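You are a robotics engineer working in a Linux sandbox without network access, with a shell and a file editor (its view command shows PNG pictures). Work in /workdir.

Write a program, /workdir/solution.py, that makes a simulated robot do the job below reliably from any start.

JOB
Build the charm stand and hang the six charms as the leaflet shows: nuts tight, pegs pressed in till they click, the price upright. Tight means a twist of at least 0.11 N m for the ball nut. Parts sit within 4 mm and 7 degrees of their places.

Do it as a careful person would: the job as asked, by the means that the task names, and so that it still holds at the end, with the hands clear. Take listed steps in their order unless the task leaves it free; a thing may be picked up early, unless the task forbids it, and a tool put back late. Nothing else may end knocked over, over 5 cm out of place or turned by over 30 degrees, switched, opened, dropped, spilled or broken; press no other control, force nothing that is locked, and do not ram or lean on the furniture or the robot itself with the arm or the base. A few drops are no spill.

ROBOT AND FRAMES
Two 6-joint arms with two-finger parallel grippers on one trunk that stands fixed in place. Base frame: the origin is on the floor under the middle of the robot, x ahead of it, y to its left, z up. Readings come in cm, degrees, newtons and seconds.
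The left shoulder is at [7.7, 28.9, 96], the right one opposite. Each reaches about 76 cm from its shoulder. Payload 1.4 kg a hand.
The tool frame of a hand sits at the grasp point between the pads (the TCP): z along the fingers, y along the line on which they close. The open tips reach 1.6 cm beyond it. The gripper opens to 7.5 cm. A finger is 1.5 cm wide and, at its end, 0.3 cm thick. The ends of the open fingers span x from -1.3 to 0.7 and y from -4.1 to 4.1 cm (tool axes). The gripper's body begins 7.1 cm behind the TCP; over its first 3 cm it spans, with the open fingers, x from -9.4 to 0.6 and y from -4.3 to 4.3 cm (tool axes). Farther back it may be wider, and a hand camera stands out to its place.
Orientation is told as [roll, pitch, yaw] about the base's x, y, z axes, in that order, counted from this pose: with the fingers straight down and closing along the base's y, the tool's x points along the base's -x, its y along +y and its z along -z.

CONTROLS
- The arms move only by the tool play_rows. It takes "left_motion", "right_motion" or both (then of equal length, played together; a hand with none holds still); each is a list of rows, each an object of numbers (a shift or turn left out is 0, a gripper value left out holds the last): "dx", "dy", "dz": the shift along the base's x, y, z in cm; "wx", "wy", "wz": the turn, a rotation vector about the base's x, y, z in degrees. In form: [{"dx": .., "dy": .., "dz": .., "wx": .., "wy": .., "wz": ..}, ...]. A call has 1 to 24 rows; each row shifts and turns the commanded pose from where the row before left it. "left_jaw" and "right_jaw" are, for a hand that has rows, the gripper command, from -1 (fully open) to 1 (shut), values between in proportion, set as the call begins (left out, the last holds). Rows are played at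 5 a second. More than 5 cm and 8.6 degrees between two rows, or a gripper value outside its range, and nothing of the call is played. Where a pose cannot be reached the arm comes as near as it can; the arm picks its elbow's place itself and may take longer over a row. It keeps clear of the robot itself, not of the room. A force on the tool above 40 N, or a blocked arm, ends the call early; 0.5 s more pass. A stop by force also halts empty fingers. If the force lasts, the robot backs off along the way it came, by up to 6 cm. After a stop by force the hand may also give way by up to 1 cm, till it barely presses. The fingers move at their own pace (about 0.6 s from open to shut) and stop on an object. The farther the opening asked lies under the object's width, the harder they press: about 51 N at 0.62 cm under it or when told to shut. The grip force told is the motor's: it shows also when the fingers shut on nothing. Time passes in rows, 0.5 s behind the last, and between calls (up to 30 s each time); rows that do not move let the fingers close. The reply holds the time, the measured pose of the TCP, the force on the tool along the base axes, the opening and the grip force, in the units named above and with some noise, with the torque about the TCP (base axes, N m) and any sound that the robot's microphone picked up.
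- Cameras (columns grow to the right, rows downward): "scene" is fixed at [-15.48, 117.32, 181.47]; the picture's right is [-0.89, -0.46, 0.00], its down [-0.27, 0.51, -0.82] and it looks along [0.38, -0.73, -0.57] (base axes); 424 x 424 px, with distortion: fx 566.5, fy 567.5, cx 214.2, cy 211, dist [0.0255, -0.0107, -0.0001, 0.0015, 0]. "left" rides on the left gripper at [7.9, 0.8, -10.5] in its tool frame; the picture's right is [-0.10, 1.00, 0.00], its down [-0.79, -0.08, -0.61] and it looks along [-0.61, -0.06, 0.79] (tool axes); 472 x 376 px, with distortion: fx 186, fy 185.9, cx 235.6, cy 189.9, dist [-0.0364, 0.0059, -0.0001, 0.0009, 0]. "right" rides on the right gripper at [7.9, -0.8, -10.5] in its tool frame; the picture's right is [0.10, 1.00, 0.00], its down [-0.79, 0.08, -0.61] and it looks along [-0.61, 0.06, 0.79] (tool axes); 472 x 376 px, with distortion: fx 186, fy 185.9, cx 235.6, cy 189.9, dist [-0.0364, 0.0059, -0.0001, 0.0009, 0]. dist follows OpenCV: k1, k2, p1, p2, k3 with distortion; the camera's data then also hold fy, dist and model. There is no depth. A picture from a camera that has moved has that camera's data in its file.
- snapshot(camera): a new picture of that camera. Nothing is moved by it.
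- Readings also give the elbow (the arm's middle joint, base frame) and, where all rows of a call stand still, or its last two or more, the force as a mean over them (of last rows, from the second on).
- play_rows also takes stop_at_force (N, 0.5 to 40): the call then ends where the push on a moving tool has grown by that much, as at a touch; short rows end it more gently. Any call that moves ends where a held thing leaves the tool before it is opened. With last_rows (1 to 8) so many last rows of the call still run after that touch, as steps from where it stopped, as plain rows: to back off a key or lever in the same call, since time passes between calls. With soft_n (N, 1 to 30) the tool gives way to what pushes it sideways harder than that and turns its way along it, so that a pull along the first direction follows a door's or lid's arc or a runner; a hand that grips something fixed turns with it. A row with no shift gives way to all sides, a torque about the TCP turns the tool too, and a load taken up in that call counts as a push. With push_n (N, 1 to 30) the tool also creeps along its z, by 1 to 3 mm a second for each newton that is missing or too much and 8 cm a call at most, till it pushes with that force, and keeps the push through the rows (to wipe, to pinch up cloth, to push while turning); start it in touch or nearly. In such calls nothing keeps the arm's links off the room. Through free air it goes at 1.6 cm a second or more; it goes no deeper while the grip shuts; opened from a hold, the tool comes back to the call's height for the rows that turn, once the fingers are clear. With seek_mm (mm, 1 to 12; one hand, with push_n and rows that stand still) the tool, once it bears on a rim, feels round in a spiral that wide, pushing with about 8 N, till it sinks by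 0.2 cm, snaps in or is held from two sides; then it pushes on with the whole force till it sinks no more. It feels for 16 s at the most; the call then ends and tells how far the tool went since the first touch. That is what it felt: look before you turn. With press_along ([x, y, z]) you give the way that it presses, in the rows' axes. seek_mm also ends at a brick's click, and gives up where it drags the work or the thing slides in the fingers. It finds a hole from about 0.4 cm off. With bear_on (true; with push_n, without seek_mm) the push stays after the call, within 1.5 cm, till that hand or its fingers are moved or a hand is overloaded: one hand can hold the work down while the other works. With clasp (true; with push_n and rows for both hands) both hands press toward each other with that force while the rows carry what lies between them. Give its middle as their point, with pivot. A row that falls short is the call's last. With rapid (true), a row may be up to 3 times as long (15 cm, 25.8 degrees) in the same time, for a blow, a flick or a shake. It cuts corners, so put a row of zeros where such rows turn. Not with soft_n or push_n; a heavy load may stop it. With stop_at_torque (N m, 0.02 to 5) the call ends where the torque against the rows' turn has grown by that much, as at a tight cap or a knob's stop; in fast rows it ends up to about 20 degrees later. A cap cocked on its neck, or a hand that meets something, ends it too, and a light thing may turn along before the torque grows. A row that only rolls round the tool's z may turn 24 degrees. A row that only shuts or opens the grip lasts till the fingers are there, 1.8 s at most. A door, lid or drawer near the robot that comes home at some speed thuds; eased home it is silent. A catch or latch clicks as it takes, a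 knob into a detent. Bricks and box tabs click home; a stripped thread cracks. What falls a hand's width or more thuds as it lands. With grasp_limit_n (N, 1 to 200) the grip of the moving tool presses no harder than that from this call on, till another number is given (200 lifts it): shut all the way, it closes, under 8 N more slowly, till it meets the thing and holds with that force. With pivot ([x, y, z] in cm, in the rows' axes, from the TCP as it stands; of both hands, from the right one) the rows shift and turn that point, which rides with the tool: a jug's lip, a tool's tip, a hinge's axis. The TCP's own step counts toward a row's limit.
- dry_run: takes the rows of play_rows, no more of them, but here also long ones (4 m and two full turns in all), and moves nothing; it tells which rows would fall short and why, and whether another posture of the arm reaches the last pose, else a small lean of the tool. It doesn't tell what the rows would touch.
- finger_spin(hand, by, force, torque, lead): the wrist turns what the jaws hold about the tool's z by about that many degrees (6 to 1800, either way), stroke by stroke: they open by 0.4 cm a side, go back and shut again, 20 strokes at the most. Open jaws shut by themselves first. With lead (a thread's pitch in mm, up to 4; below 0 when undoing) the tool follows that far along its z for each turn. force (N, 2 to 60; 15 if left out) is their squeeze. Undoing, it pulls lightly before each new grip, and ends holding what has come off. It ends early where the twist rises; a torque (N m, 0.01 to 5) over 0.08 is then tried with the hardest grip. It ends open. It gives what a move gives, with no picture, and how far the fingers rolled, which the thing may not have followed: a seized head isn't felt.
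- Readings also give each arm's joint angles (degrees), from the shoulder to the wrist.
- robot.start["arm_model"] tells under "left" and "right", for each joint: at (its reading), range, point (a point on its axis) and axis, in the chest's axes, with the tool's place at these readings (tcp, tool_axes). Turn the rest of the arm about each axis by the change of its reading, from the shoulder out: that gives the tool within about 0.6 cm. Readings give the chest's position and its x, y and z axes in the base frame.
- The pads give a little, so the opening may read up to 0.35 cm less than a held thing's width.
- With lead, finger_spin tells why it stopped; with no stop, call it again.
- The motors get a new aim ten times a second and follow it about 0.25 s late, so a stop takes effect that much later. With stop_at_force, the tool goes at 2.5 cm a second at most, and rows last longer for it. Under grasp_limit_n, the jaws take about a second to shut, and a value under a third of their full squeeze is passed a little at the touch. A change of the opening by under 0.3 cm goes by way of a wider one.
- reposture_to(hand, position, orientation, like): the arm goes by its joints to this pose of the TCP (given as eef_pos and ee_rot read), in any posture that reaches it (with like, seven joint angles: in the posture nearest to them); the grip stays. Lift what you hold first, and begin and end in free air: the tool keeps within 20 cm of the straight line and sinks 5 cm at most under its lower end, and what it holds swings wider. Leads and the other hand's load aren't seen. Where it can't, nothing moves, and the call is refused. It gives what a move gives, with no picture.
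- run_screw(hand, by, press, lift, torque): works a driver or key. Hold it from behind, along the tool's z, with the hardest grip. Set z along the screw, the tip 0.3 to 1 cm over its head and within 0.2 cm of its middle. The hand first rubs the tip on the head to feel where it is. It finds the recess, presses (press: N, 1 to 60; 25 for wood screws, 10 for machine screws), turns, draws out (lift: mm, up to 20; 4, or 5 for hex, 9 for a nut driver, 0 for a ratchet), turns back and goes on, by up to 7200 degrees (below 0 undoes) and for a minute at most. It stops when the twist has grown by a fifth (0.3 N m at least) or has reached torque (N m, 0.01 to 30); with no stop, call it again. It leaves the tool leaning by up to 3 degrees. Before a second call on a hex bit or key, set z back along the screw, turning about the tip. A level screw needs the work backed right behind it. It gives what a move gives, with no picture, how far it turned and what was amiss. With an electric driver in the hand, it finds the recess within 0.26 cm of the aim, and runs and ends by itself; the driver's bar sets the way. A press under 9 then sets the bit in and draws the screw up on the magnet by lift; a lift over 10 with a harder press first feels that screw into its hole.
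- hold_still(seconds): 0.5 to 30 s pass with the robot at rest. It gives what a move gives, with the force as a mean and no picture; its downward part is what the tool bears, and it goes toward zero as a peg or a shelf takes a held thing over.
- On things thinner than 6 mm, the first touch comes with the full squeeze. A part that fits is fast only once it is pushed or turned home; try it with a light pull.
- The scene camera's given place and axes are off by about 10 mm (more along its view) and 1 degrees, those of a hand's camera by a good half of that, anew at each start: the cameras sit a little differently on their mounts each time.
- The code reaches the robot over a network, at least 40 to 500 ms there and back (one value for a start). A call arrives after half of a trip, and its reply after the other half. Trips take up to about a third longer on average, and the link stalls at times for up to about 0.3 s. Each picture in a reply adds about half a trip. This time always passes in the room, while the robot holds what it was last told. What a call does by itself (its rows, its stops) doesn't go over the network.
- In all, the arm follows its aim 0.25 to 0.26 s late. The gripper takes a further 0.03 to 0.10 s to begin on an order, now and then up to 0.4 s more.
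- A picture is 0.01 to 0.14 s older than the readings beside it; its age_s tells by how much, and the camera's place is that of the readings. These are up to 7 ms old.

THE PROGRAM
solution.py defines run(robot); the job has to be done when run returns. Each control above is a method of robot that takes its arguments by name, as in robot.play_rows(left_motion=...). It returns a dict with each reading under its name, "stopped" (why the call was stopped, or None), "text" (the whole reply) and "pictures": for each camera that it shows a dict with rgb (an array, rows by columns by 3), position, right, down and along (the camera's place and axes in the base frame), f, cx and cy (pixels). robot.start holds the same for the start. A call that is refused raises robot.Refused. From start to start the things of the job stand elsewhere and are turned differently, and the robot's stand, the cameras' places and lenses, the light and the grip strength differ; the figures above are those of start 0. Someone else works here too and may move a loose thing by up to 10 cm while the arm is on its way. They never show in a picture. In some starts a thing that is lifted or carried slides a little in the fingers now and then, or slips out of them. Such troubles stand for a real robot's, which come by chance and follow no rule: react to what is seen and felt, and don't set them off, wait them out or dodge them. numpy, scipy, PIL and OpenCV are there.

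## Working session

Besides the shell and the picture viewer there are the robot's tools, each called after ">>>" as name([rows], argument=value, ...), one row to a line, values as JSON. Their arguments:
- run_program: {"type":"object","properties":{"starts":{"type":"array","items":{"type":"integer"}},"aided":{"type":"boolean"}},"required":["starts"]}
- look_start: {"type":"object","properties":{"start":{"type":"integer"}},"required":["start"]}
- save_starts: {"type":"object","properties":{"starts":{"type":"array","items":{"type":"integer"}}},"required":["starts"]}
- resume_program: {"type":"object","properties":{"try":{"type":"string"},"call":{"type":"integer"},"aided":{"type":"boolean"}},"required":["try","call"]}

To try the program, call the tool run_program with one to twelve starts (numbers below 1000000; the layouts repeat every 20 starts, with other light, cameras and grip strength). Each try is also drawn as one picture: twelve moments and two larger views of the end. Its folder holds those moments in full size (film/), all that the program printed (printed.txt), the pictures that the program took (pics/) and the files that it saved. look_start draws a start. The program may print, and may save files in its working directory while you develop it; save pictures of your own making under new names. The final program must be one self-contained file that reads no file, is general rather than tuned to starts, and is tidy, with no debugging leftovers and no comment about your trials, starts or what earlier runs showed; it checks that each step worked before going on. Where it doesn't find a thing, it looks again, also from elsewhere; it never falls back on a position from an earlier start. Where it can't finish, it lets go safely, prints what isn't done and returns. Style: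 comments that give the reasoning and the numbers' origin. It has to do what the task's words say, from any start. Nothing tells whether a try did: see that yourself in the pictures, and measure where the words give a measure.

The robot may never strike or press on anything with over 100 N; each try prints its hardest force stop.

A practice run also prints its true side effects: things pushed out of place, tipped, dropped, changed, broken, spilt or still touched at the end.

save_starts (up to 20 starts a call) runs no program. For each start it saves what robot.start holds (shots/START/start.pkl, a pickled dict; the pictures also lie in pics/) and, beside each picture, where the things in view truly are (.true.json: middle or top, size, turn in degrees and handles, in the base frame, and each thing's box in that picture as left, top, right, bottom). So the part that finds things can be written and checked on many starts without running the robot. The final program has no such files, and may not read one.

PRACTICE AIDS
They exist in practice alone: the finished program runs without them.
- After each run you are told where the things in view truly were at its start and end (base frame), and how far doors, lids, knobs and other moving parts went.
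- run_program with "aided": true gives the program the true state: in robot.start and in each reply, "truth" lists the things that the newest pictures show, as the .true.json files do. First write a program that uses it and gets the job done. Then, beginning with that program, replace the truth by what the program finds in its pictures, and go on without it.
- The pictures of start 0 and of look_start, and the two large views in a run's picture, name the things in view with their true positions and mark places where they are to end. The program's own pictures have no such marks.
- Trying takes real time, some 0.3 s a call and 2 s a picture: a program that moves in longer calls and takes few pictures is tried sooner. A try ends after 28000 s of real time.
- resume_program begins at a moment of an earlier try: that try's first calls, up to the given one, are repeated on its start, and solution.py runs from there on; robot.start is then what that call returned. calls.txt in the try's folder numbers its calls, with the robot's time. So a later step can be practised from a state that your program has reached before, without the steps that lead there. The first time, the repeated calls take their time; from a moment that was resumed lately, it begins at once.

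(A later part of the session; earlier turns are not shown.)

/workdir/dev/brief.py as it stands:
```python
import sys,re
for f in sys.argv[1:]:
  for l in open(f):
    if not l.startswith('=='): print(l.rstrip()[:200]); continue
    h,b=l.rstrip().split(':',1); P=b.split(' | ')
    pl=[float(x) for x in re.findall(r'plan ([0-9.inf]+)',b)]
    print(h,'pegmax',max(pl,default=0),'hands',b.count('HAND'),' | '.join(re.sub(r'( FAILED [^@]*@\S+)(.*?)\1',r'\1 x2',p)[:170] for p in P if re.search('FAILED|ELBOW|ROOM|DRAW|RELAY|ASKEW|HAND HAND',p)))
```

```bash
cd /workdir; cat src/80_nuts.py; sed -n 108,143p src/30_parts.py; cd dev; python3 top.py 12 15 4 5 18 10 2>&1 | tail -3
```

```text
# ---------------------------------------------------------------- the nuts
# The studs are too far off for the fingers to point down at them, so finger_spin is of no use.
# The hand lies nearly level instead and swings round the stud like a spanner.

NUT_MIDDLE, NUT_WIDTH = 1.1 * Z, 2.6
TIGHT = 0.16  # N m, safely over the 0.11 that is asked for


class Nuts(Fitting):
    """Starts the nuts on their studs and screws them down."""

    def catch_thread(self, name, seat, error):
        """Dips the nut onto the stud. If the thread has caught, the post follows a light pull."""
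        self.bear_down(name, seat, error)
        low, before = self.review(name, seat), self[name].pose[2, 3]
        self.dip(name, seat, -0.7)
        self.jostle(self["rail"], 0.4)
        self.glance()
        rise = self[name].pose[2, 3] - before
        log("  pulled", low.ravel(), self.offsets(name, seat).ravel(), rise, truth("post"))  #D
        return (self.offsets(name, seat) - low)[:, 2] < rise / 2, low

    def start_nut(self, name, seat):
        hold = self.fetch(name, seat, lift=THREAD)
        self.hover(name, seat)
        self.enter(name, seat, self.catch_thread)
        self.dip(name, seat, 0.8)
        self.let_go(name, seat, hold, short=THREAD)

    def spanner(self, name, yaw):
        return tool(apply(self[name].pose, NUT_MIDDLE), yaw, 83) @ pose((-0.05, 0, -0.3))

    def sweep(self, name):
        """The hand and the two headings of the widest swing round a nut, up to 90 degrees."""
        others, best = self.obstacles(HANDS), (0, None, [])
        for hand in HANDS:
            run = []
            for yaw in range(-150, 131, 5):
                q = self.aim_at(hand, self.spanner(name, yaw))
                run = run + [yaw] if leeway(q) > 12 and others.room(self.arm(hand, q, OPEN)[:3], 2) > 1.5 else []
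                best = max(best, (len(run), hand, run), key=lambda found: found[0])
        count, hand, run = best
        if count < 5:
            raise Failed("out of reach")
        spare = max(run[-1] - run[0] - 90, 0) / 2
        return hand, run[-1] - spare, run[0] + spare

    def swing(self, hand, name, yaws, heights):
        """Commands that take the hand round the nut through these headings, at these heights over its grip."""
        poses = [shifted(self.spanner(name, yaw), height * Z) for yaw, height in np.broadcast(yaws, heights)]
        return self.lead(hand, self.straight(hand, poses), 4.4)[0]

    def steady(self, hand, name):
        """The stand would turn with a tight nut, so this hand holds the other post if it can reach that."""
        post = max(POSTS, key=lambda post: gap(self[post].pose, self[name].pose)[0])
        for hold in self.holds(post, self[post].pose, 0 * Z, hands=[hand])[:1]:
            self.grab(post, hold, 12)
            self.busy.add(hand)
            return hold
        self.park(hand)
        return None

    def tighten(self, name):
        """Turns the nut clockwise until it is down and the twist has stopped the hand twice."""
        hand, first, last = self.sweep(name)
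        nut, home = self[name], self.homes[name]
        steadying = self.steady(OTHER[hand], name)
        self.travel(hand, shifted(self.spanner(name, first), 2.5 * Z), NUT_WIDTH + GAP)
        self.exits[hand] = 2.5 * Z
        stops, misses, idle, sure = 0, 0, 0, False
        for stroke in range(45):
            if not sure or stroke % 3 == 0:
                self.look(hand)
            if gap(self.tools[hand].pose, self.spanner(name, first))[0] > 0.25:
                self.settle(hand, self.spanner(name, first), 0.25, 2)
            # So light a grip slips before the thread can strip, but only well over the twist that is needed.
            self.jaws(hand, 0, grasp_limit_n=16 + 2 * min(idle, 3))
            turn, stopped, height = 0.0, False, nut.local[2, 3] - home[2, 3]
            if abs(self.width[hand] - NUT_WIDTH) < 0.35:
                before = self.tools[hand].pose
                stopped = self.play({hand: self.swing(hand, name, np.linspace(first, last, 10)[1:], 0)}, 1, stop_at_torque=TIGHT)
                turn = -rotvec(self.tools[hand].pose @ inv(before))[2]
            else:
                misses += 1
            log("STROKE", name, stroke, turn, stopped, self.width[hand], height, [(t[2], t[3]) for t in truth("nut")], truth("plinth"))  #D
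            nut.local = shifted(home, max(height - PITCH * turn / 360, 0) * Z)
            stops += stopped and height < 0.15
            idle += height < 0.02 and turn > 0
            sure = turn > 0 and height > 0.08 and NUT_WIDTH - self.width[hand] < 0.25
            if stops > 1 or idle > 5 or misses > 5:
                break
            # The fingers open while the hand rests for three rows, and then go back over the rail.
            back = self.swing(hand, name, np.linspace(first - turn, first, 9)[[0, *range(9), 8]], [0.3, *[1.0] * 9, 0])
            self.play({hand: [self.q[hand] + self.lag[hand].mean(0)] * 3 + back}, 2, {hand: NUT_WIDTH + GAP})
            self.jostle(nut, 0.15 if sure else 0.3)
            self.doubt(nut, [0, 0, 0.015, 0, 0, 0])
        self.leave(hand, 2.5 * Z)
        if steadying:
            self.leave(steadying.hand, steadying.approach)
        self.look(hand)
        if stops < 2 and idle < 6:
            raise Failed("it doesn't get tight")
        self.put(name, self["rail"], home, SEATED * [1, 1, 1, 0, 0, 0])


# What each rack holds, and where. The charms' slots are told apart by colour.
RACKS = {"kit rack": {"price": (0, 0, 1.3), "header": (8, 0, 2.4), "post 0": (16.5, 3.5, 2.4), "post 1": (16.5, -3.5, 2.4)},
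         "peg rack": {f"peg {i}": (2.19, (2.5 - i) * 4.2, 1.86) for i in range(6)}}

# A finger's two edges that stand out against the room in its own camera's picture, from
# the tip back, with y counted outward from the pad.
FINGER_OUTER = [(0.67, 0.12, 1.67), (0.67, 0.43, 0.01), (0.73, 0.67, -1.49), (0.74, 1.63, -3.79)]
FINGER_INNER = [(-0.33, 0.02, 1.78), (-1.79, 0.0, 0.13), (-4.1, 0.16, -2.49)]


def finger_shape(s):
    """The finger on the side s of the tool's y: a triangular plate that thins towards its tip."""
    def layers(*rows):
        return [(x, s * y, z) for z, back, inner, outer in rows for x in (back, 0.7) for y in (inner, outer)]

    shape = Shape().solid(layers((1.7, -0.4, 0, 0.2), (-1.5, -3.25, 0.05, 0.75)), spacing=0.45)
    shape.solid(layers((-1.5, -3.25, 0.05, 0.75), (-3, -4.9, 0.15, 1.4)))
    shape.solid(layers((-3, -4.9, 0.15, 1.4), (-4.5, -9.4, 0.2, 2.3), (-6, -9.4, 0.2, 2.6)), spacing=1.0)
    for edge, out in ((FINGER_OUTER, s * Y), (FINGER_INNER, -s * Y)):
        points = np.array(edge) * [1, s, 1]
            shape.straight(a, b, out + 3 * X - 3 * Z, out - 3 * X + 3 * Z, M["black"])
    return shape


def palm_shape():
    """The gripper's slides and motor, and the hand camera on its stalk."""
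    ring = circle(Z, 10)[0] * 3.0 - CRANK * X
    shape = Shape().solid(cuboid((-9.4, -4.6, -8.3), (0.6, 4.6, -5.8)), spacing=1.1)
    shape.solid(np.vstack([ring - 8.3 * Z, ring - 20 * Z]), spacing=1.4)
    shape.solid(cuboid((6.8, -2.0, -12.6), (9.6, 2.0, -9.7)), opaque=False, spacing=1.1)
    return shape.solid(cuboid((-1.5, -1, -11.6), (6.8, 1, -10.6)), opaque=False, spacing=1.1)
```

View /workdir/v/a.png

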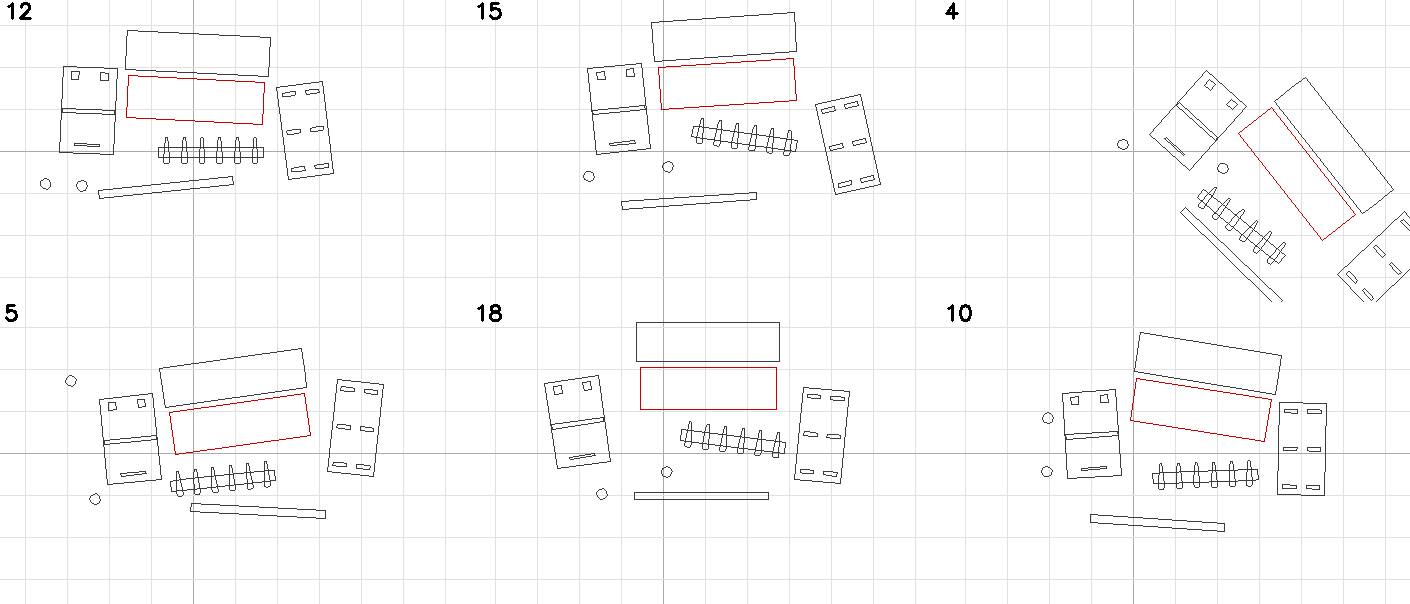

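```bash
cd /workdir; python3 dev/brief.py /tmp/s1.txt | tail -60; wc -l src/*.py; ps aux | grep python | head
```

```text
   160 src/10_geometry.py
   142 src/20_shapes.py
   143 src/30_parts.py
   539 src/40_vision.py
    86 src/45_finding.py
   240 src/50_arms.py
   181 src/55_routes.py
   201 src/60_grips.py
   211 src/65_looking.py
   220 src/70_handling.py
   336 src/75_fitting.py
   103 src/80_nuts.py
   145 src/85_pegs.py
   205 src/90_job.py
  2912 total
agent    14040  0.0  0.0   4320  2656 ?        S    05:00   0:00 grep python
```

```bash
cd /workdir; cat src/90_job.py
```

```text
# ---------------------------------------------------------------- the job

TRIES = 5
ASKEW = (0, 6, -6, 12, -12, 22, -22)  # how far from square a ring may go on


def stand_stretch(T):
    """With the plinth at T: by how much it is too far off for the hands.

    Each has to reach the farthest peg, and the right wrist has to be squarely 12 cm before the leftmost ring."""
    needs = [(hand, (POST_X + PEG_END - 1.5, -SIDE[hand] * peg_y(0), 0), 71) for hand in HANDS]
    needs.append(("right", (POST_X - 0.9 - HANG - 12.2, peg_y(0), 0), 58))
    return max(norm((apply(T, point) - arm_base(hand))[:2]) - most for hand, point, most in needs)


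def rack_stretch(T):
    """The same for the kit rack: a wrist has to be 14 cm to one side of the header."""
    wrists = apply(T, [(RACKS["kit rack"]["header"][0], y, 0) for y in (14, -14)])
    return min(norm((wrist - arm_base(hand))[:2]) for wrist in wrists for hand in HANDS) - 52


class Job(Pegs):
    """The leaflet's steps."""

    def hang(self, name, seat):
        """Threads the ring over the peg's head, which leaves 4 mm all round, and lowers it on the shaft."""
        # If no grip does for both ends, the ring may also go on a little askew.
        hand = self.holder(name)
        starts = [] if hand else self.starts(name)
        options = []
        for turn in ASKEW:
            askew = seat._replace(local=seat.local @ pose(R=rot(turn * Z)))
            ends = self.end_holds(name, askew, slack=1.2, **dict(grips=[self.grip_on(name)], hands=[hand]) if hand else {})
            options.append((bool(ends if hand else cheapest(starts, ends)), any(end.hand == "right" for end in ends), askew))
            if options[-1][0]:
                break
        seat = max(options, key=lambda option: option[:2])[2]
        log("  askew", heading(seat.local))  #D
        hold = self.fetch(name, seat, slack=1.2)
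        hand = hold.hand
        self.hover(name, seat)
        for height in (0.7, -1.3):
            self.settle(hand, self.tool_for(name, seat, height), 0.15)
            self.review(name, seat)
            log("  ring", self.offsets(name, seat).ravel())  #D
        self.settle(hand, self.tool_for(name, seat, -seat.depth), 0.2)
        self.review(name, seat)
        offset = (inv(self.goal(seat)) @ self[name].pose)[:3, 3]
        log("  ring", offset)  #D
        if abs(offset[0]) > 0.8 or norm(offset[1:]) > 0.7:
            raise Failed("the ring isn't round the peg")
        seat = seat._replace(local=shifted(seat.local, seat.settles * Z))
        self.settle(hand, shifted(self.goal(seat), 0.1 * Z) @ inv(self[name].local), 0.15, 2)
        self.let_go(name, seat, hold, slack=1.2)

    def crown(self, name, seat):
        """The lower finger is under the header, so that is let go with its dowels half in."""
        hold = self.fetch(name, seat, lift=1.0, slack=0.4)
        hand = hold.hand
        self.hover(name, seat)
        aside = self.enter(name, seat, self.peck)
        self.move(hand, self.tool_for(name, seat, -0.95, aside), pace=0.4, free=False)
        self.let_go(name, seat, hold, slack=0.9, short=0.2)

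    def better_places(self, base, stretch, far, turn, others):
        """Poses, the best first, to which a thing can slide and be easier to reach: so far off and so much turned at most."""
        here, middle = base.pose, apply(base.pose, base.shape.solids[0][1])
        least = others.room([(base.shape, here)], 1.3) - 0.1
        steps = np.linspace(-far, far, 2 * math.ceil(far) + 1)
        moves = [(dx, dy, angle) for dx, dy in itertools.product(steps, steps) if math.hypot(dx, dy) <= far
                 for angle in range(-turn, turn + 1, 3)]
        places = [shifted(turned(here, angle * Z, middle), dx * X + dy * Y) for dx, dy, angle in moves]
        costs = np.maximum([stretch(T) for T in places], -3) + 0.2 * np.linalg.norm(moves * np.array([1, 1, 0.3]), axis=1)
        for i in np.argsort(costs)[:(costs < stretch(here) - 0.5).sum()]:
            if all(others.room([(base.shape, between(here, places[i], share))], 2) > least for share in (1, 0.7, 0.4, 0.2)):
                yield places[i]

    def draw_near(self, name, handles, stretch, far, turn):
        """Slides a thing that is too far off to where the hands reach it, by one of the parts that stand in it."""
        base = self[name]
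        if stretch(base.pose) < 0:
            return
        others = Obstacles(self.fixed[4:] + [(t.shape, t.pose) for t in self.things.values() if not t.under(base)])
        goals = itertools.islice(self.better_places(base, stretch, far, turn, others), 5)
        holds = [(handle, hold) for handle in handles if self[handle].parent is base
                 for hold in self.holds(handle, self[handle].pose, 0 * Z) if hold.grip.pose[2, 3] < 7]
        for goal, (handle, hold) in itertools.product(goals if holds else (), holds):
            local = self.homes.get(handle, self[handle].local)
            q = self.aim_at(hold.hand, goal @ local @ hold.turn @ hold.grip.pose)
            if leeway(q) > 8 and others.room(self.arm(hold.hand, q, hold.grip.width + GAP)) > 0.3:
                break
        else:
            return
        log_from = base.pose  #D
        hand = hold.hand
        self.park(OTHER[hand])
        self.grab(handle, hold, 200)
        grip = inv(self[handle].pose) @ self.tools[hand].pose
        # The handle's play lets the thing trail by some degrees, which the second pull makes up for.
        for _ in range(2):
            self.move(hand, goal @ local @ grip, pace=0.8, free=False)
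            T = self.tools[hand].pose @ inv(grip) @ inv(local)
            self.put(name, None, flat(*T[:2, 3], heading(T)), 0.3 * ON_TABLE)
            A = carry(local)[:, 5:] * 4
            self.cov[base.rows, base.rows] += A @ A.T
            self.glance()
            grip = inv(base.pose @ local) @ self.tools[hand].pose
        self.leave(hand, hold.approach)
        self.jostle(base, 0.3)
        self.glance()
        log("DRAWN", name, log_from[:2, 3], heading(log_from), goal[:2, 3], heading(goal), base.pose[:2, 3], heading(base.pose), truth(name))  #D

    def recover(self):
        """Gets both hands clear after a step has gone wrong, and looks round."""
        for hand in HANDS:
            self.ease(hand)
            for thing in self.load(hand):
                if self.width[hand] < self.held[hand] - 0.4:
                    self.forget(thing.name)
            if not self.load(hand) and self.width[hand] > 0.3:
                self.jaws(hand, max(self.opening[hand], self.width[hand] + GAP * (self.opening[hand] == 0)), grasp_limit_n=200)
        self.busy.clear()
        for hand in list(self.exits):
            with contextlib.suppress(Failed):
                self.withdraw(hand, self.exits.pop(hand))
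        self.rest()
        for thing in self.things.values():
            if thing.parent is None:
                self.jostle(thing, 0.3)
        for hand in HANDS:
            self.look(hand, wary=True)
        for hand in HANDS * 2:
            with contextlib.suppress(Failed):
                self.park(hand)
        for hand in HANDS:
            self.look(hand, wary=True)

    def attempt(self, step, *args):
        """Does a step, if need be several times and in other ways. A part that is in place isn't fitted again."""
        seat = args[-1] if isinstance(args[-1], Seat) else None
        for tries in range(TRIES):
            self.whim = 0.7 * tries
            try:
                for name in list(self.lost):
                    self.find(name, seat)
                return None if seat and args[0] in self.homes else step(*args)
            except Failed as why:
                log("FAILED", step.__name__, args[:1], why, ">".join(f.name for f in traceback.extract_tb(why.__traceback__)[1:]))  #D
                self.recover()
                if tries == TRIES - 1:
                    raise

    def steps(self):
        """Each step's name, method and arguments, in the leaflet's order."""
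        stand_nearer = None, self.draw_near, "plinth", POSTS, stand_stretch, 12, 12
        yield "left post", self.install, "post 0", post_seat(1)
        yield stand_nearer
        yield "right post", self.install, "post 1", post_seat(-1)
        yield "rail", self.bridge, "rail", rail_seat(*POSTS)
        nuts = sorted(("nut 0", "nut 1"), key=lambda name: -self[name].pose[1, 3])
        for name, side in zip(nuts, HANDS):
            yield side + " nut on", self.start_nut, name, nut_seat(SIDE[side])
            yield side + " nut tight", self.tighten, name
        # A rack counts as out of place from 5 cm or 30 degrees.
        yield None, self.draw_near, "kit rack", ["price"], rack_stretch, 3.5, 21
        yield "price", self.slot_in, "price", price_seat()
        for i in range(6):
            yield stand_nearer
            yield f"peg {i + 1}", self.press_peg, i + 1
        for i, name in enumerate(CHARMS):
            yield name, self.hang, name, charm_seat(i)
        yield "header", self.crown, "header", header_seat()

    def finish(self):
        """Leaves both hands empty and clear, and returns the parts that are then seen not to be in place."""
        for hand in HANDS:
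            with contextlib.suppress(Failed):
                if self.load(hand):
                    self.lay_down(hand)
        for hand in HANDS * 2:
            with contextlib.suppress(Failed):
                self.park(hand)
        self.glance()
        return [name for name in self.homes if self[name].seen > 15 and self[name].agreement < 0.15]


def run(robot):
    job = Job(robot)
    try:
        job.survey()
    except Failed as why:
        print(f"Nothing is done: {why}.")
        return
    steps = list(job.steps())
    try:
        while steps:
            job.attempt(*steps[0][1:])
            del steps[0]
    except Failed as why:
        print(f"Not done ({why}):", ", ".join(what for what, *_ in steps if what))
    astray = job.finish()
    if astray:
        print("Not in place at the end:", ", ".join(astray))
    elif not steps:
        print("The stand is built and the charms are hung.")
```

```bash
cd /workdir; cat src/60_grips.py
```

```text
# ---------------------------------------------------------------- choosing grips
# The stand is near the end of the arms' reach, so a grip that lifts a part often can't fit
# it. All grips are tried at both ends, and where none does for both, the part changes hands.

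Grip = namedtuple("Grip", "pose width cost taken", defaults=[False])  # the tool's pose in the part's frame
Hold = namedtuple("Hold", "cost hand grip turn approach")             # a grip on the part, turned in itself
GAP = 2.0    # the fingers come and go this much wider than the part
APPROACH = 4.0
LIFT = 3.5 * Z  # frees every part from its rack
CHANGE = 2.0    # what a change of hands costs, against the strain of a hold


def grips_at(point, axis, width, cost=0.0, depths=(0.0,)):
    """All grips that close along an axis, with the point that far beyond the middle of the pads."""
    for y, z, depth in itertools.product((axis, -axis), circle(axis, 72 if 0 < abs(axis[2]) < 0.5 else 36)[0], depths):
        R = np.column_stack([np.cross(y, z), y, z])
        yield Grip(pose(point - R @ [-0.35 + 0.45 * depth, 0, depth], R), width, cost + 0.5 * depth)


def spins(axis, count):
    return np.array([pose(R=rot(axis * 360 * i / count)) for i in range(count)])


# Where each kind of part may be held: point, closing axis, width, cost and depths. From the front the
# header is held by its upper rear and lower front edge, so that the lower finger slopes up over the pegs.
GRIP_PLACES = {
    "post": [((0, 0, z), Y, 1.8, cost, (0.0, 0.7, 1.2)) for z, cost in ((4, 0), (5.5, 0), (6.6, 0.1), (7.5, 0.2), (11.9, 0.6))],
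    "rail": [((0, y, 1.6), X, 1.8, abs(y) / 8, (0.6,)) for y in (0, 3.5, -3.5)]
    + [((0, y, 1.2), Z, RAIL_HEIGHT, abs(y) / 4) for y in (0, 2, -2)],
    "nut": [((0, 0, 1.3), Y, 2.6, 0, (1.1,)), ((0, 0, 1.55), rot(15 * X) @ Y, 2.6, 2, (1.1,))],
    "price": [((0, 0, 3.6), Y, 6.0, 0.5, (0.3,)), ((0, 0, 3.8), X, 0.5, 0, (0.6,))]
    + [((0, y, 3.4), X, 0.5, 0.5, (0.6,)) for y in (2, -2)],
    "header": [((0, y, 3.3), X, 1.0, abs(y) / 5, (0.4,)) for y in (0, 4.6, -4.6)]
    + [((0, y, HEADER_HEIGHT / 2), rot(20 * Y) @ Z, 4.57, abs(y) / 5, (0.7,)) for y in (0, 1.5, -1.5)],
    "peg": [((-4.3, 0, 0), Y, 1.4, 0, (1.15,))],
    "charm": [((0, 0, 0), Y, 2 * RING, 0, (0.6,)), ((0, 0, -3.5), X, 0.8, 1, (0.6,))],
}
# The turns that leave a part looking the same.
SYMMETRY = {"post": spins(Z, 4), "rail": spins(Z, 1), "nut": spins(Z, 24), "price": spins(Z, 1),
            "header": spins(Z, 1), "peg": spins(X, 24), "charm": spins(Z, 2)}


def strain(spare):
    """The cost of a posture that is that near to the end of a joint's range."""
    return np.maximum(1 - spare / 25, 0) ** 2 * 3


def cheapest(starts, ends):
    """The best pair of holds with the same hand and grip, or None."""
    pairs = [(a, b) for a in starts for b in ends if a.hand == b.hand and a.grip is b.grip]
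    return min(pairs, key=lambda pair: pair[0].cost + pair[1].cost, default=None)


def grips_of(holds):
    return list({id(hold.grip): hold.grip for hold in holds}.values())


class Grips(Routes):
    """Finds the grips that reach, and the chain of them from where a part is to where it goes."""

    def __init__(self, robot):
        super().__init__(robot)
        self.known_grips = {}
        self.whim = 0.0                # after a failure, chance has this much say in the choice of a hold
        self.spots = np.zeros((0, 3))  # places on the table that are known to be free

    def grips(self, name):
        """The grips in which nothing but the pads touches the part."""
        shape = self[name].shape
        if shape not in self.known_grips:
            part = Obstacles([(shape, np.eye(4))])
            self.known_grips[shape] = [
                grip for place in GRIP_PLACES[kind_of(name)] for grip in grips_at(*place)
                if part.room(self.gripper("left", grip.pose, grip.width + 0.5)) > 0.12
                and part.room(self.gripper("left", grip.pose, 0)[:1]) > 0.7]
        return self.known_grips[shape]

    def holds(self, name, place, out, grips=None, hands=HANDS, dislike=None, slack=GAP):
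        """The ways to hold a part at a place and all along the shift out, the cheapest first.

        There has to be room for the fingers to open by slack. A grip that is yet to be taken needs more to spare."""
        grips = grips or self.grips(name)
        turns = SYMMETRY[kind_of(name)]
        others = self.obstacles(HANDS, [self[name]])
        part = Obstacles([(self[name].shape, place)])
        poses = (place @ turns)[None] @ np.array([grip.pose for grip in grips])[:, None]
        corners = np.vstack([apply(T, shape.corners) for shape, T in self.gripper("left", np.eye(4), 3)])
        above = (poses[..., 2, :3] @ corners.T).min(-1) + poses[..., 2, 3] > TABLE
        found = []
        for hand in hands:
            q = self.aim_at(hand, poses)
            spare = np.minimum(leeway(q), leeway(self.aim_at(hand, pose(out) @ poses)))
            costs = strain(spare) + strain((q[..., 2] - JOINT_MIN[2]) / 2) + (dislike(hand, poses) if dislike else 0)
            for grip, row, cost, fine in zip(grips, poses, costs, spare * above):
                fine = fine > (2 if grip.taken else 7)
                for i in np.flatnonzero(fine)[np.argsort(cost[fine])[:10]]:
                    room, approach = self.way_in(hand, row[i], grip, slack, out, others, part)
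                    if approach is not None:
                        total = cost[i] + grip.cost + 4 * (1 - room) ** 2 + self.whim * self.random.random()
                        found.append(Hold(total, hand, grip, turns[i], approach))
                        break
        return sorted(found, key=lambda hold: hold.cost)

    def starts(self, name):
        return self.holds(name, self[name].pose, LIFT)

    def way_in(self, hand, T, grip, slack, out, others, part):
        """The room that the open hand has at T, and the best shift by which to come and go, if there is one."""
        opening, least = min(grip.width + slack, OPEN), -0.05 if grip.taken else 0.2
        room = others.room(self.arm(hand, self.aim_at(hand, T), opening))
        if room > least:
            shut = [others.room(self.gripper(hand, shifted(T, shift), grip.width)) for shift in (out, 0)]
            room = min(room, shut[0], shut[1] + 0.1)
        if room > least:
            for approach in (-T[:3, 2], unit(unit(out) - T[:3, 2]), unit(out)):
                approach = APPROACH * unit(approach - (approach @ T[:3, 1]) * T[:3, 1])
                steps = [self.gripper(hand, shifted(T, share * approach), opening) for share in (0.4, 1)]
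                if norm(approach) > 1 and leeway(self.aim_at(hand, shifted(T, approach))) > 15 * least and all(
                        others.room(step) > room - 0.1 and part.room(step) > least * slack for step in steps):
                    return room, approach
        return 0, None

    def meeting(self, name, giver, given, taken, margin):
        """Where in the air the other hand can take the part over with the grip taken, or None."""
        taker = OTHER[giver]

        part = Obstacles([(self[name].shape, np.eye(4))])
        for hand, still, other in ((giver, given, taken), (taker, taken, given)):
            holding = Obstacles(self.gripper(hand, still.pose, still.width))
            if holding.room(self.gripper(OTHER[hand], other.pose, other.width)) < margin:
                return None
            for back in (0, 1.5, APPROACH):
                step = self.gripper(OTHER[hand], other.pose @ pose(-back * Z), min(other.width + GAP, OPEN))
                if holding.room(step) < margin or part.room(step) < margin / 2:
                    return None
        places = np.tile(np.eye(4), (2500, 1, 1))
        places[:, :3, :3] = Rotation.random(len(places), random_state=self.random).as_matrix()
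        places[:, :3, 3] = self.random.uniform([34, -12, 86], [52, 12, 108], (len(places), 3))
        places = places @ pose(-given.pose[:3, 3])
        postures = [self.aim_at(hand, places @ grip.pose @ pose(-back * Z))
                    for back in (0, APPROACH) for hand, grip in ((giver, given), (taker, taken))]
        spare = np.min([leeway(q) for q in postures], 0)
        others = self.obstacles(HANDS, [self[name]])
        for i in np.argsort(-spare)[:min((spare > 8).sum(), 12)]:
            arms = self.arm(giver, postures[0][i], given.width), self.arm(taker, postures[1][i], OPEN)
            if others.room([*arms[0], *arms[1], (self[name].shape, places[i])], 3) > 2.5 and all(
                    Obstacles(a[:2]).room(b, 3) > 2.5 for a, b in (arms, arms[::-1])):
                return places[i]
        return None

    def passes(self, name, starts, ends, dearest=np.inf, margin=0.8):
        """The cheapest start, and a grip and place at which the other hand takes over for one of the ends."""
        pairs = [(a, b) for a in starts for b in ends if a.hand != b.hand and a.cost + b.cost < dearest]
        turns = SYMMETRY[kind_of(name)]
        for start, end in sorted(pairs, key=lambda pair: pair[0].cost + pair[1].cost)[:3000]:
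            for turn in turns[::math.ceil(len(turns) / 4)]:
                taken = end.grip._replace(pose=turn @ end.grip.pose)
                place = self.meeting(name, start.hand, start.grip, taken, margin)
                if place is not None:
                    return start, taken, place
        return None

    def resting_places(self, name):
        """Where a nut or a peg can be left for a moment: on what, and its pose there."""
        if kind_of(name) == "nut":
            return [(None, pose(spot)) for spot in self.spots[self.clearance(self.spots + Z, [self[name]]) > 4]]
        rack = self["peg rack"]
        taken = [peg.local[1, 3] for peg in self.family(rack)[1:]]
        return [(rack, pose(p)) for p in RACKS["peg rack"].values() if all(abs(p[1] - y) > 1 for y in taken)]

    def relay(self, name, starts, ends):
        """A start, and a hold and a place at which it can be set down and taken up again for one of the ends."""
        best = np.inf, None
        for base, local in self.resting_places(name):
            place = base.pose @ local if base else local
            pairs = [cheapest(holds, self.holds(name, place, LIFT, grips_of(holds))) if holds else None for holds in (starts, ends)]
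            if all(pairs):
                cost = sum(hold.cost for pair in pairs for hold in pair)
                best = min(best, (cost, (*pairs[0], (base, local))), key=lambda pair: pair[0])
        return best[1]

    def chain_of(self, name, starts, ends):
        """The hold to begin with, and the first change of grip after it with its place, if one is needed."""
        direct = cheapest(starts, ends)
        if kind_of(name) in ("nut", "peg"):  # they are too small for four fingers
            found = None if direct else self.relay(name, starts, ends)
        else:
            found = self.passes(name, starts, ends, direct[0].cost + direct[1].cost - CHANGE if direct else np.inf)
        if found or direct:
            return found or (direct[0], None, None)
        found = starts and starts[0].grip.taken and self.passes(name, starts, ends, margin=0.45)
        # There and back again, by way of any grip from which an end can be taken.
        for i, hand in itertools.product(self.random.permutation(len(self.grips(name)))[:150], HANDS):
            if found:
                return found
            middle = [Hold(0, hand, self.grips(name)[i], None, None)]
            found = self.passes(name, middle, [end for end in ends if end.hand != hand][:5]) and self.passes(name, starts[:5], middle)
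        found = found or self.passes(name, starts, ends, margin=0.3)
        if not found:
            raise Failed("no way to hold it")
        return found
```

```bash
cd /workdir; cat src/70_handling.py; cat dev/t12.py dev/t13.py
```

```text
# ---------------------------------------------------------------- taking and passing parts

# The posts are a loose fit. Each is apt to lean sideways, lean back and rise by about this much.
WOBBLE = np.array([[0, 0, 0, 1.2, 0, 0], [0, 0, 0, 0, 2.0, 0], [0, 0, 0.15, 0, 0, 0]])
SEATED = np.array([0.03, 0.03, 0.05, 0.4, 0.4, 0.7])  # how exactly a part lies in its seat
AT_REST = {"post": np.array([0.035, 0.035, 0.03, 0.12, 0.12, 2.5]), "rail": np.array([0.05, 0.05, 0.03, 0.08, 0.4, 0.2])}


class Handling(Looking):
    """Picks parts up and passes them from hand to hand."""

    def __init__(self, robot):
        super().__init__(robot)
        self.homes = {}  # the parts that are on the stand, and the poses that they should have there
        self.held = {}   # each hand's width round its part
        self.flaws = []  # what has to be left imperfect
        self.origins = {}  # on what each part was, and where, before it was picked up

    def holder(self, name):
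        return next((hand for hand in HANDS if self[name].parent is self.tools[hand]), None)

    def grip_on(self, name):
        return Grip(inv(self[name].local), self.width[self.holder(name)], 0, True)

    def jostle(self, thing, by):
        """Allows for a thing's having been pushed by about that much, with all that it stands on."""
        root = self.root(thing)
        if root.name in LOOSE:
            self.doubt(root, ON_TABLE * by)
        if thing.name in self.homes and thing.name != "price":
            self.sway(self.frame() if "rail" in self.homes else [thing], min(by / 0.45, 0.9))

    def frame(self):
        return [self[name] for name in self.homes if kind_of(name) in AT_REST]

    def sway(self, parts, share):
        """Renews that share of the doubt about how the posts stand. Each takes its end of the rail along."""
        for part in parts:
            self.fade(part, self.homes[part.name], math.sqrt(1 - share ** 2))
            self.doubt(part, AT_REST[kind_of(part.name)] * share)
        for post in [part for part in parts if part.name != "rail"]:
            for wobble in WOBBLE * share:
                mode = np.zeros(len(self.cov))
                mode[post.rows] = wobble
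                if "rail" in self.homes:
                    top = (carry(pose(-POST * Z)) @ wobble)[:3]
                    turn = np.degrees(np.cross(np.sign(post.local[1, 3]) * Y, top)) / (2 * POST_Y)
                    mode[self["rail"].rows] = [*top / 2, *turn + wobble[4] / 2 * Y]
                self.cov += np.outer(mode, mode)

    def rest(self):
        """Left alone, the posts stand upright on their shoulders."""
        for part in self.frame():
            self.put(part.name, part.parent, self.homes[part.name], AT_REST[kind_of(part.name)])

    def settle(self, hand, T, within, tries=3):
        """Goes to T, and again while the tool comes to rest too far off. Returns by how much it is off."""
        for _ in range(tries):
            self.move(hand, T)
            miss = gap(self.tools[hand].pose, T)[0]
            if miss < within:
                break
            if miss > 0.7:
                self.resync(hand)
        return miss

    def clasp(self, name, hand, grip):
        """Shuts the fingers on a part, which then rides on this hand."""
        self.jaws(hand, 0, grasp_limit_n=200)
        log("  clasp", name, hand, self.width[hand], "of", grip.width)  #D
        # Round a peg they read 0.15 cm less than its head; more means that their tips have the rack's ribs.
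        most = grip.width + (-0.03 if kind_of(name) == "peg" else 0.4)
        if kind_of(name) == "peg" and self.width[hand] > most:
            self.jaws(hand, grip.width + GAP)
            self.withdraw(hand, -0.35 * self[name].pose[:3, 0])
            self.jaws(hand, 0)
        self.jostle(self[name], 0.2)
        if not max(grip.width - 0.4, 0.12) < self.width[hand] < most:
            raise Failed("the fingers missed it")
        self.held[hand] = self.width[hand]
        # The pads have squared the part and brought it to their middle.
        G = inv(self[name].pose) @ self.tools[hand].pose
        axis = grip.pose[:3, 1]
        G = turned(G, np.degrees(np.cross(G[:3, 1], axis)), G[:3, 3])
        G = shifted(G, axis * (axis @ (grip.pose[:3, 3] - G[:3, 3])))
        self.put(name, self.tools[hand], inv(G), np.zeros(6))
        self.loosen(name, 2.5 if kind_of(name) == "peg" else 1)  # a round head rolls and swivels between the pads

    def feel(self, name):
        """Makes sure that a part is still between the fingers."""
        hand = self.holder(name)
        if self.width[hand] < max(self.held[hand] - 0.45, 0.08):
            self.forget(name)
            raise Failed("it has slipped out")

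    def loosen(self, name, by):
        """Allows for a held part's having slid or swivelled between the pads."""
        thing = self[name]
        A = carry(inv(thing.local)) * IN_FINGERS * by
        self.cov[thing.rows, thing.rows] += A @ A.T

    def reach_in(self, name, hand, grip, approach):
        """Brings the open hand round a part, by way of a look from the shift approach."""
        def target():
            return self[name].pose @ grip.pose

        def check():
            before = target()
            self.look(hand)
            log("  CHECK", name, self[name].seen, self[name].agreement)  #D
            if gap(before, target())[0] > 1.5:
                raise Failed("it has been moved")

        self.travel(hand, shifted(target(), approach), grip.width + GAP)
        check()
        self.exits[hand] = approach
        self.move(hand, shifted(target(), 0.5 * approach))
        check()
        if self.settle(hand, target(), 0.25) > 0.7:
            raise Failed("the fingers don't get round it")
        log("  at grip", (inv(target()) @ self.tools[hand].pose)[:3, 3], rotvec(inv(target()) @ self.tools[hand].pose))  #D

    def pick(self, name, hold):
        hand, grip = hold.hand, hold.grip._replace(pose=hold.turn @ hold.grip.pose)
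        rack, local = self[name].parent, self[name].local
        self.origins[name] = rack, local
        self.reach_in(name, hand, grip, hold.approach)
        self.clasp(name, hand, grip)
        low = self[name].pose
        self.exits[hand] = LIFT
        self.withdraw(hand, LIFT)
        self.look(hand)
        rise = self[name].pose[2, 3] - low[2, 3]
        log("  PICKED", name, self[name].seen, self[name].agreement, rise)  #D
        if rack and self.width[hand] < 0.08:
            self.put(name, rack, local, 3 * IN_RACK)
            raise Failed("it has slipped out")
        self.feel(name)
        if rise < 0.9 and rack:
            # It has slid far down the fingers and is still in its slot, so it is put back.
            self.withdraw(hand, -rise * Z, 0.4)
            self.jaws(hand, grip.width + GAP)
            self.put(name, rack, local, 3 * IN_RACK)
            raise Failed("it has slid in the fingers")
        if rise < 2.6:
            self.withdraw(hand, LIFT - rise * Z)

    def grab(self, name, hold, force):
        """Takes hold of a part that stays where it is."""
        self.reach_in(name, hold.hand, hold.grip._replace(pose=hold.turn @ hold.grip.pose), hold.approach)
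        self.jaws(hold.hand, 0, grasp_limit_n=force)
        self.jostle(self[name], 0.3)
        if abs(self.width[hold.hand] - hold.grip.width) > 0.5:
            raise Failed("the fingers missed it")

    def leave(self, hand, approach, slack=GAP):
        """Opens the fingers and draws them away from the stand."""
        self.ease(hand)
        self.jaws(hand, self.width[hand] + slack, grasp_limit_n=200)
        self.exits[hand] = approach
        self.withdraw(hand, approach)
        del self.exits[hand]
        self.busy.discard(hand)
        self.jostle(self["plinth"], 0.3)
        self.rest()

    def hand_over(self, name, grip, place):
        giver = self.holder(name)
        taker = OTHER[giver]
        self.travel(giver, place @ inv(self[name].local))
        self.feel(name)
        self.look(giver)
        self.reach_in(name, taker, grip, -APPROACH * (place @ grip.pose)[:3, 2])
        self.clasp(name, taker, grip)
        self.jaws(giver, self.width[giver] + GAP)
        self.exits[giver] = -APPROACH * self.tools[giver].pose[:3, 2]
        self.withdraw(giver, self.exits[giver])
        self.exits.clear()
        self.look(taker)
        self.park(giver)

    def set_down(self, name, hold, base, local):
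        hand = hold.hand

        def above(height):
            return shifted((base.pose @ local if base else local) @ hold.turn, height * Z) @ inv(self[name].local)

        self.travel(hand, above(2.0))
        self.feel(name)
        for height in (0.9, 0.3):
            self.look(hand)
            self.settle(hand, above(height), 0.12)
        self.move(hand, above(-0.2), pace=0.4, free=False)
        self.ease(hand)
        self.jaws(hand, self.width[hand] + GAP)
        self.put(name, base, local if base else flat(*self[name].pose[:2, 3], 0), [0.3, 0.3, 0, 0, 0, 0])
        self.withdraw(hand, hold.approach)
        self.look(hand)
        self.park(hand)

    def lay_down(self, hand):
        """Lets go of the hand's load where it lies lowest on a free part of the table."""
        obstacles, back = self.obstacles([hand]), inv(self.tools[hand].pose)
        load = [(thing.shape, back @ thing.pose) for thing in self.load(hand)]
        options = []
        for spot, *angles in itertools.product(self.spots[::2], range(-90, 91, 30), range(0, 91, 15), range(-90, 91, 30)):
            T = tool(spot, *angles)
            part = [(shape, T @ local) for shape, local in load]
            heights = [apply(B, shape.corners)[:, 2] for shape, B in part + self.gripper(hand, T, self.width[hand] + GAP)]
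            rise = TABLE + 0.4 - np.concatenate(heights).min()
            options.append((heights[0].mean() + rise, shifted(T, rise * Z)))
        for _, T in sorted(options, key=lambda option: option[0]):
            q = self.aim_at(hand, T)
            if leeway(q) > 8 and obstacles.room(self.arm(hand, q, OPEN)[:3] + [(shape, T @ local) for shape, local in load]) > 0.3:
                self.travel(hand, shifted(T, LIFT))
                self.withdraw(hand, -LIFT, 0.6)
                self.jaws(hand, self.width[hand] + GAP)
                self.forget(self.load(hand)[0].name)
                return self.withdraw(hand, 2 * LIFT)
        raise Failed("no room to lay it down")
from sim import *
L.quiet=True
def ld(f,st):
    K0=make(st); K,ex=restore(f'/tmp/sim_{f}.pkl',K0); K.robot=K0.robot; K.robot.K=K; K.robot.q=dict(K.q); K.robot.cmd=dict(K.command); K.robot.w=dict(K.width); K.st=st; return K,ex
def show_holds(K,H,place,n=6):
    print('  ',len(H),[(h.hand[0],round(float(h.cost),1),tuple(h.grip.pose[:3,3].round(1).tolist()),describe(place@h.turn@h.grip.pose)) for h in H[:n]])
if __name__=='__main__':
    K,_=ld('0_right_post_0',0); n='post 1'; print(K.holder(n),K['plinth'].pose[:2,3],K[n].pose[:3,3])
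    show_holds(K,K.starts(n),K[n].pose); s=post_seat(-1); show_holds(K,K.end_holds(n,s),K.goal(s))
    K,_=ld('9_star_0',9); n='star'; print(K.holder(n),K['plinth'].pose[:2,3],K[n].pose[:3,3],heading(K[n].pose))
    show_holds(K,K.starts(n),K[n].pose); s=charm_seat(0); show_holds(K,K.end_holds(n,s,slack=1.2),K.goal(s))
from t12 import *
import glob
def culprit(K,hand,q,width):
    B=K.arm(hand,q,width); load=[(t.shape,B[2][1]@inv(K.tools[hand].pose)@t.pose) for t in K.load(hand)]
    named={f'fixed{i}':[b] for i,b in enumerate(K.fixed)}; named.update({n:[(t.shape,t.pose)] for n,t in K.things.items() if not t.under(K.tools[hand])}); named['other']=K.arm(OTHER[hand],K.q[OTHER[hand]],K.width[OTHER[hand]])
    r=[(round(float(Obstacles(o).room([b],3)),2),n,'fore wrist palm f0 f1 load load'.split()[i]) for n,o in named.items() for i,b in enumerate(B+load)]
    return sorted(r)[:3]
if __name__=='__main__':
  for f in sorted(glob.glob('/tmp/sim_*_0.pkl'),key=os.path.getmtime)[-22:]:
    f=f[9:-4]; st=int(f.split('_')[0]); K,ex=ld(f,st)
    if ex is None: continue
    hand,goal,width=ex; t=time.time()
    try: K.route(hand,goal,width); continue
    except NoWay: pass
    print(f,hand,'%.0fs'%(time.time()-t),'q',K.q[hand].round(),'goal',goal.round(),'w',round(width,1),'\n   start',culprit(K,hand,K.q[hand],width),'\n   goal',culprit(K,hand,goal,width))
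```

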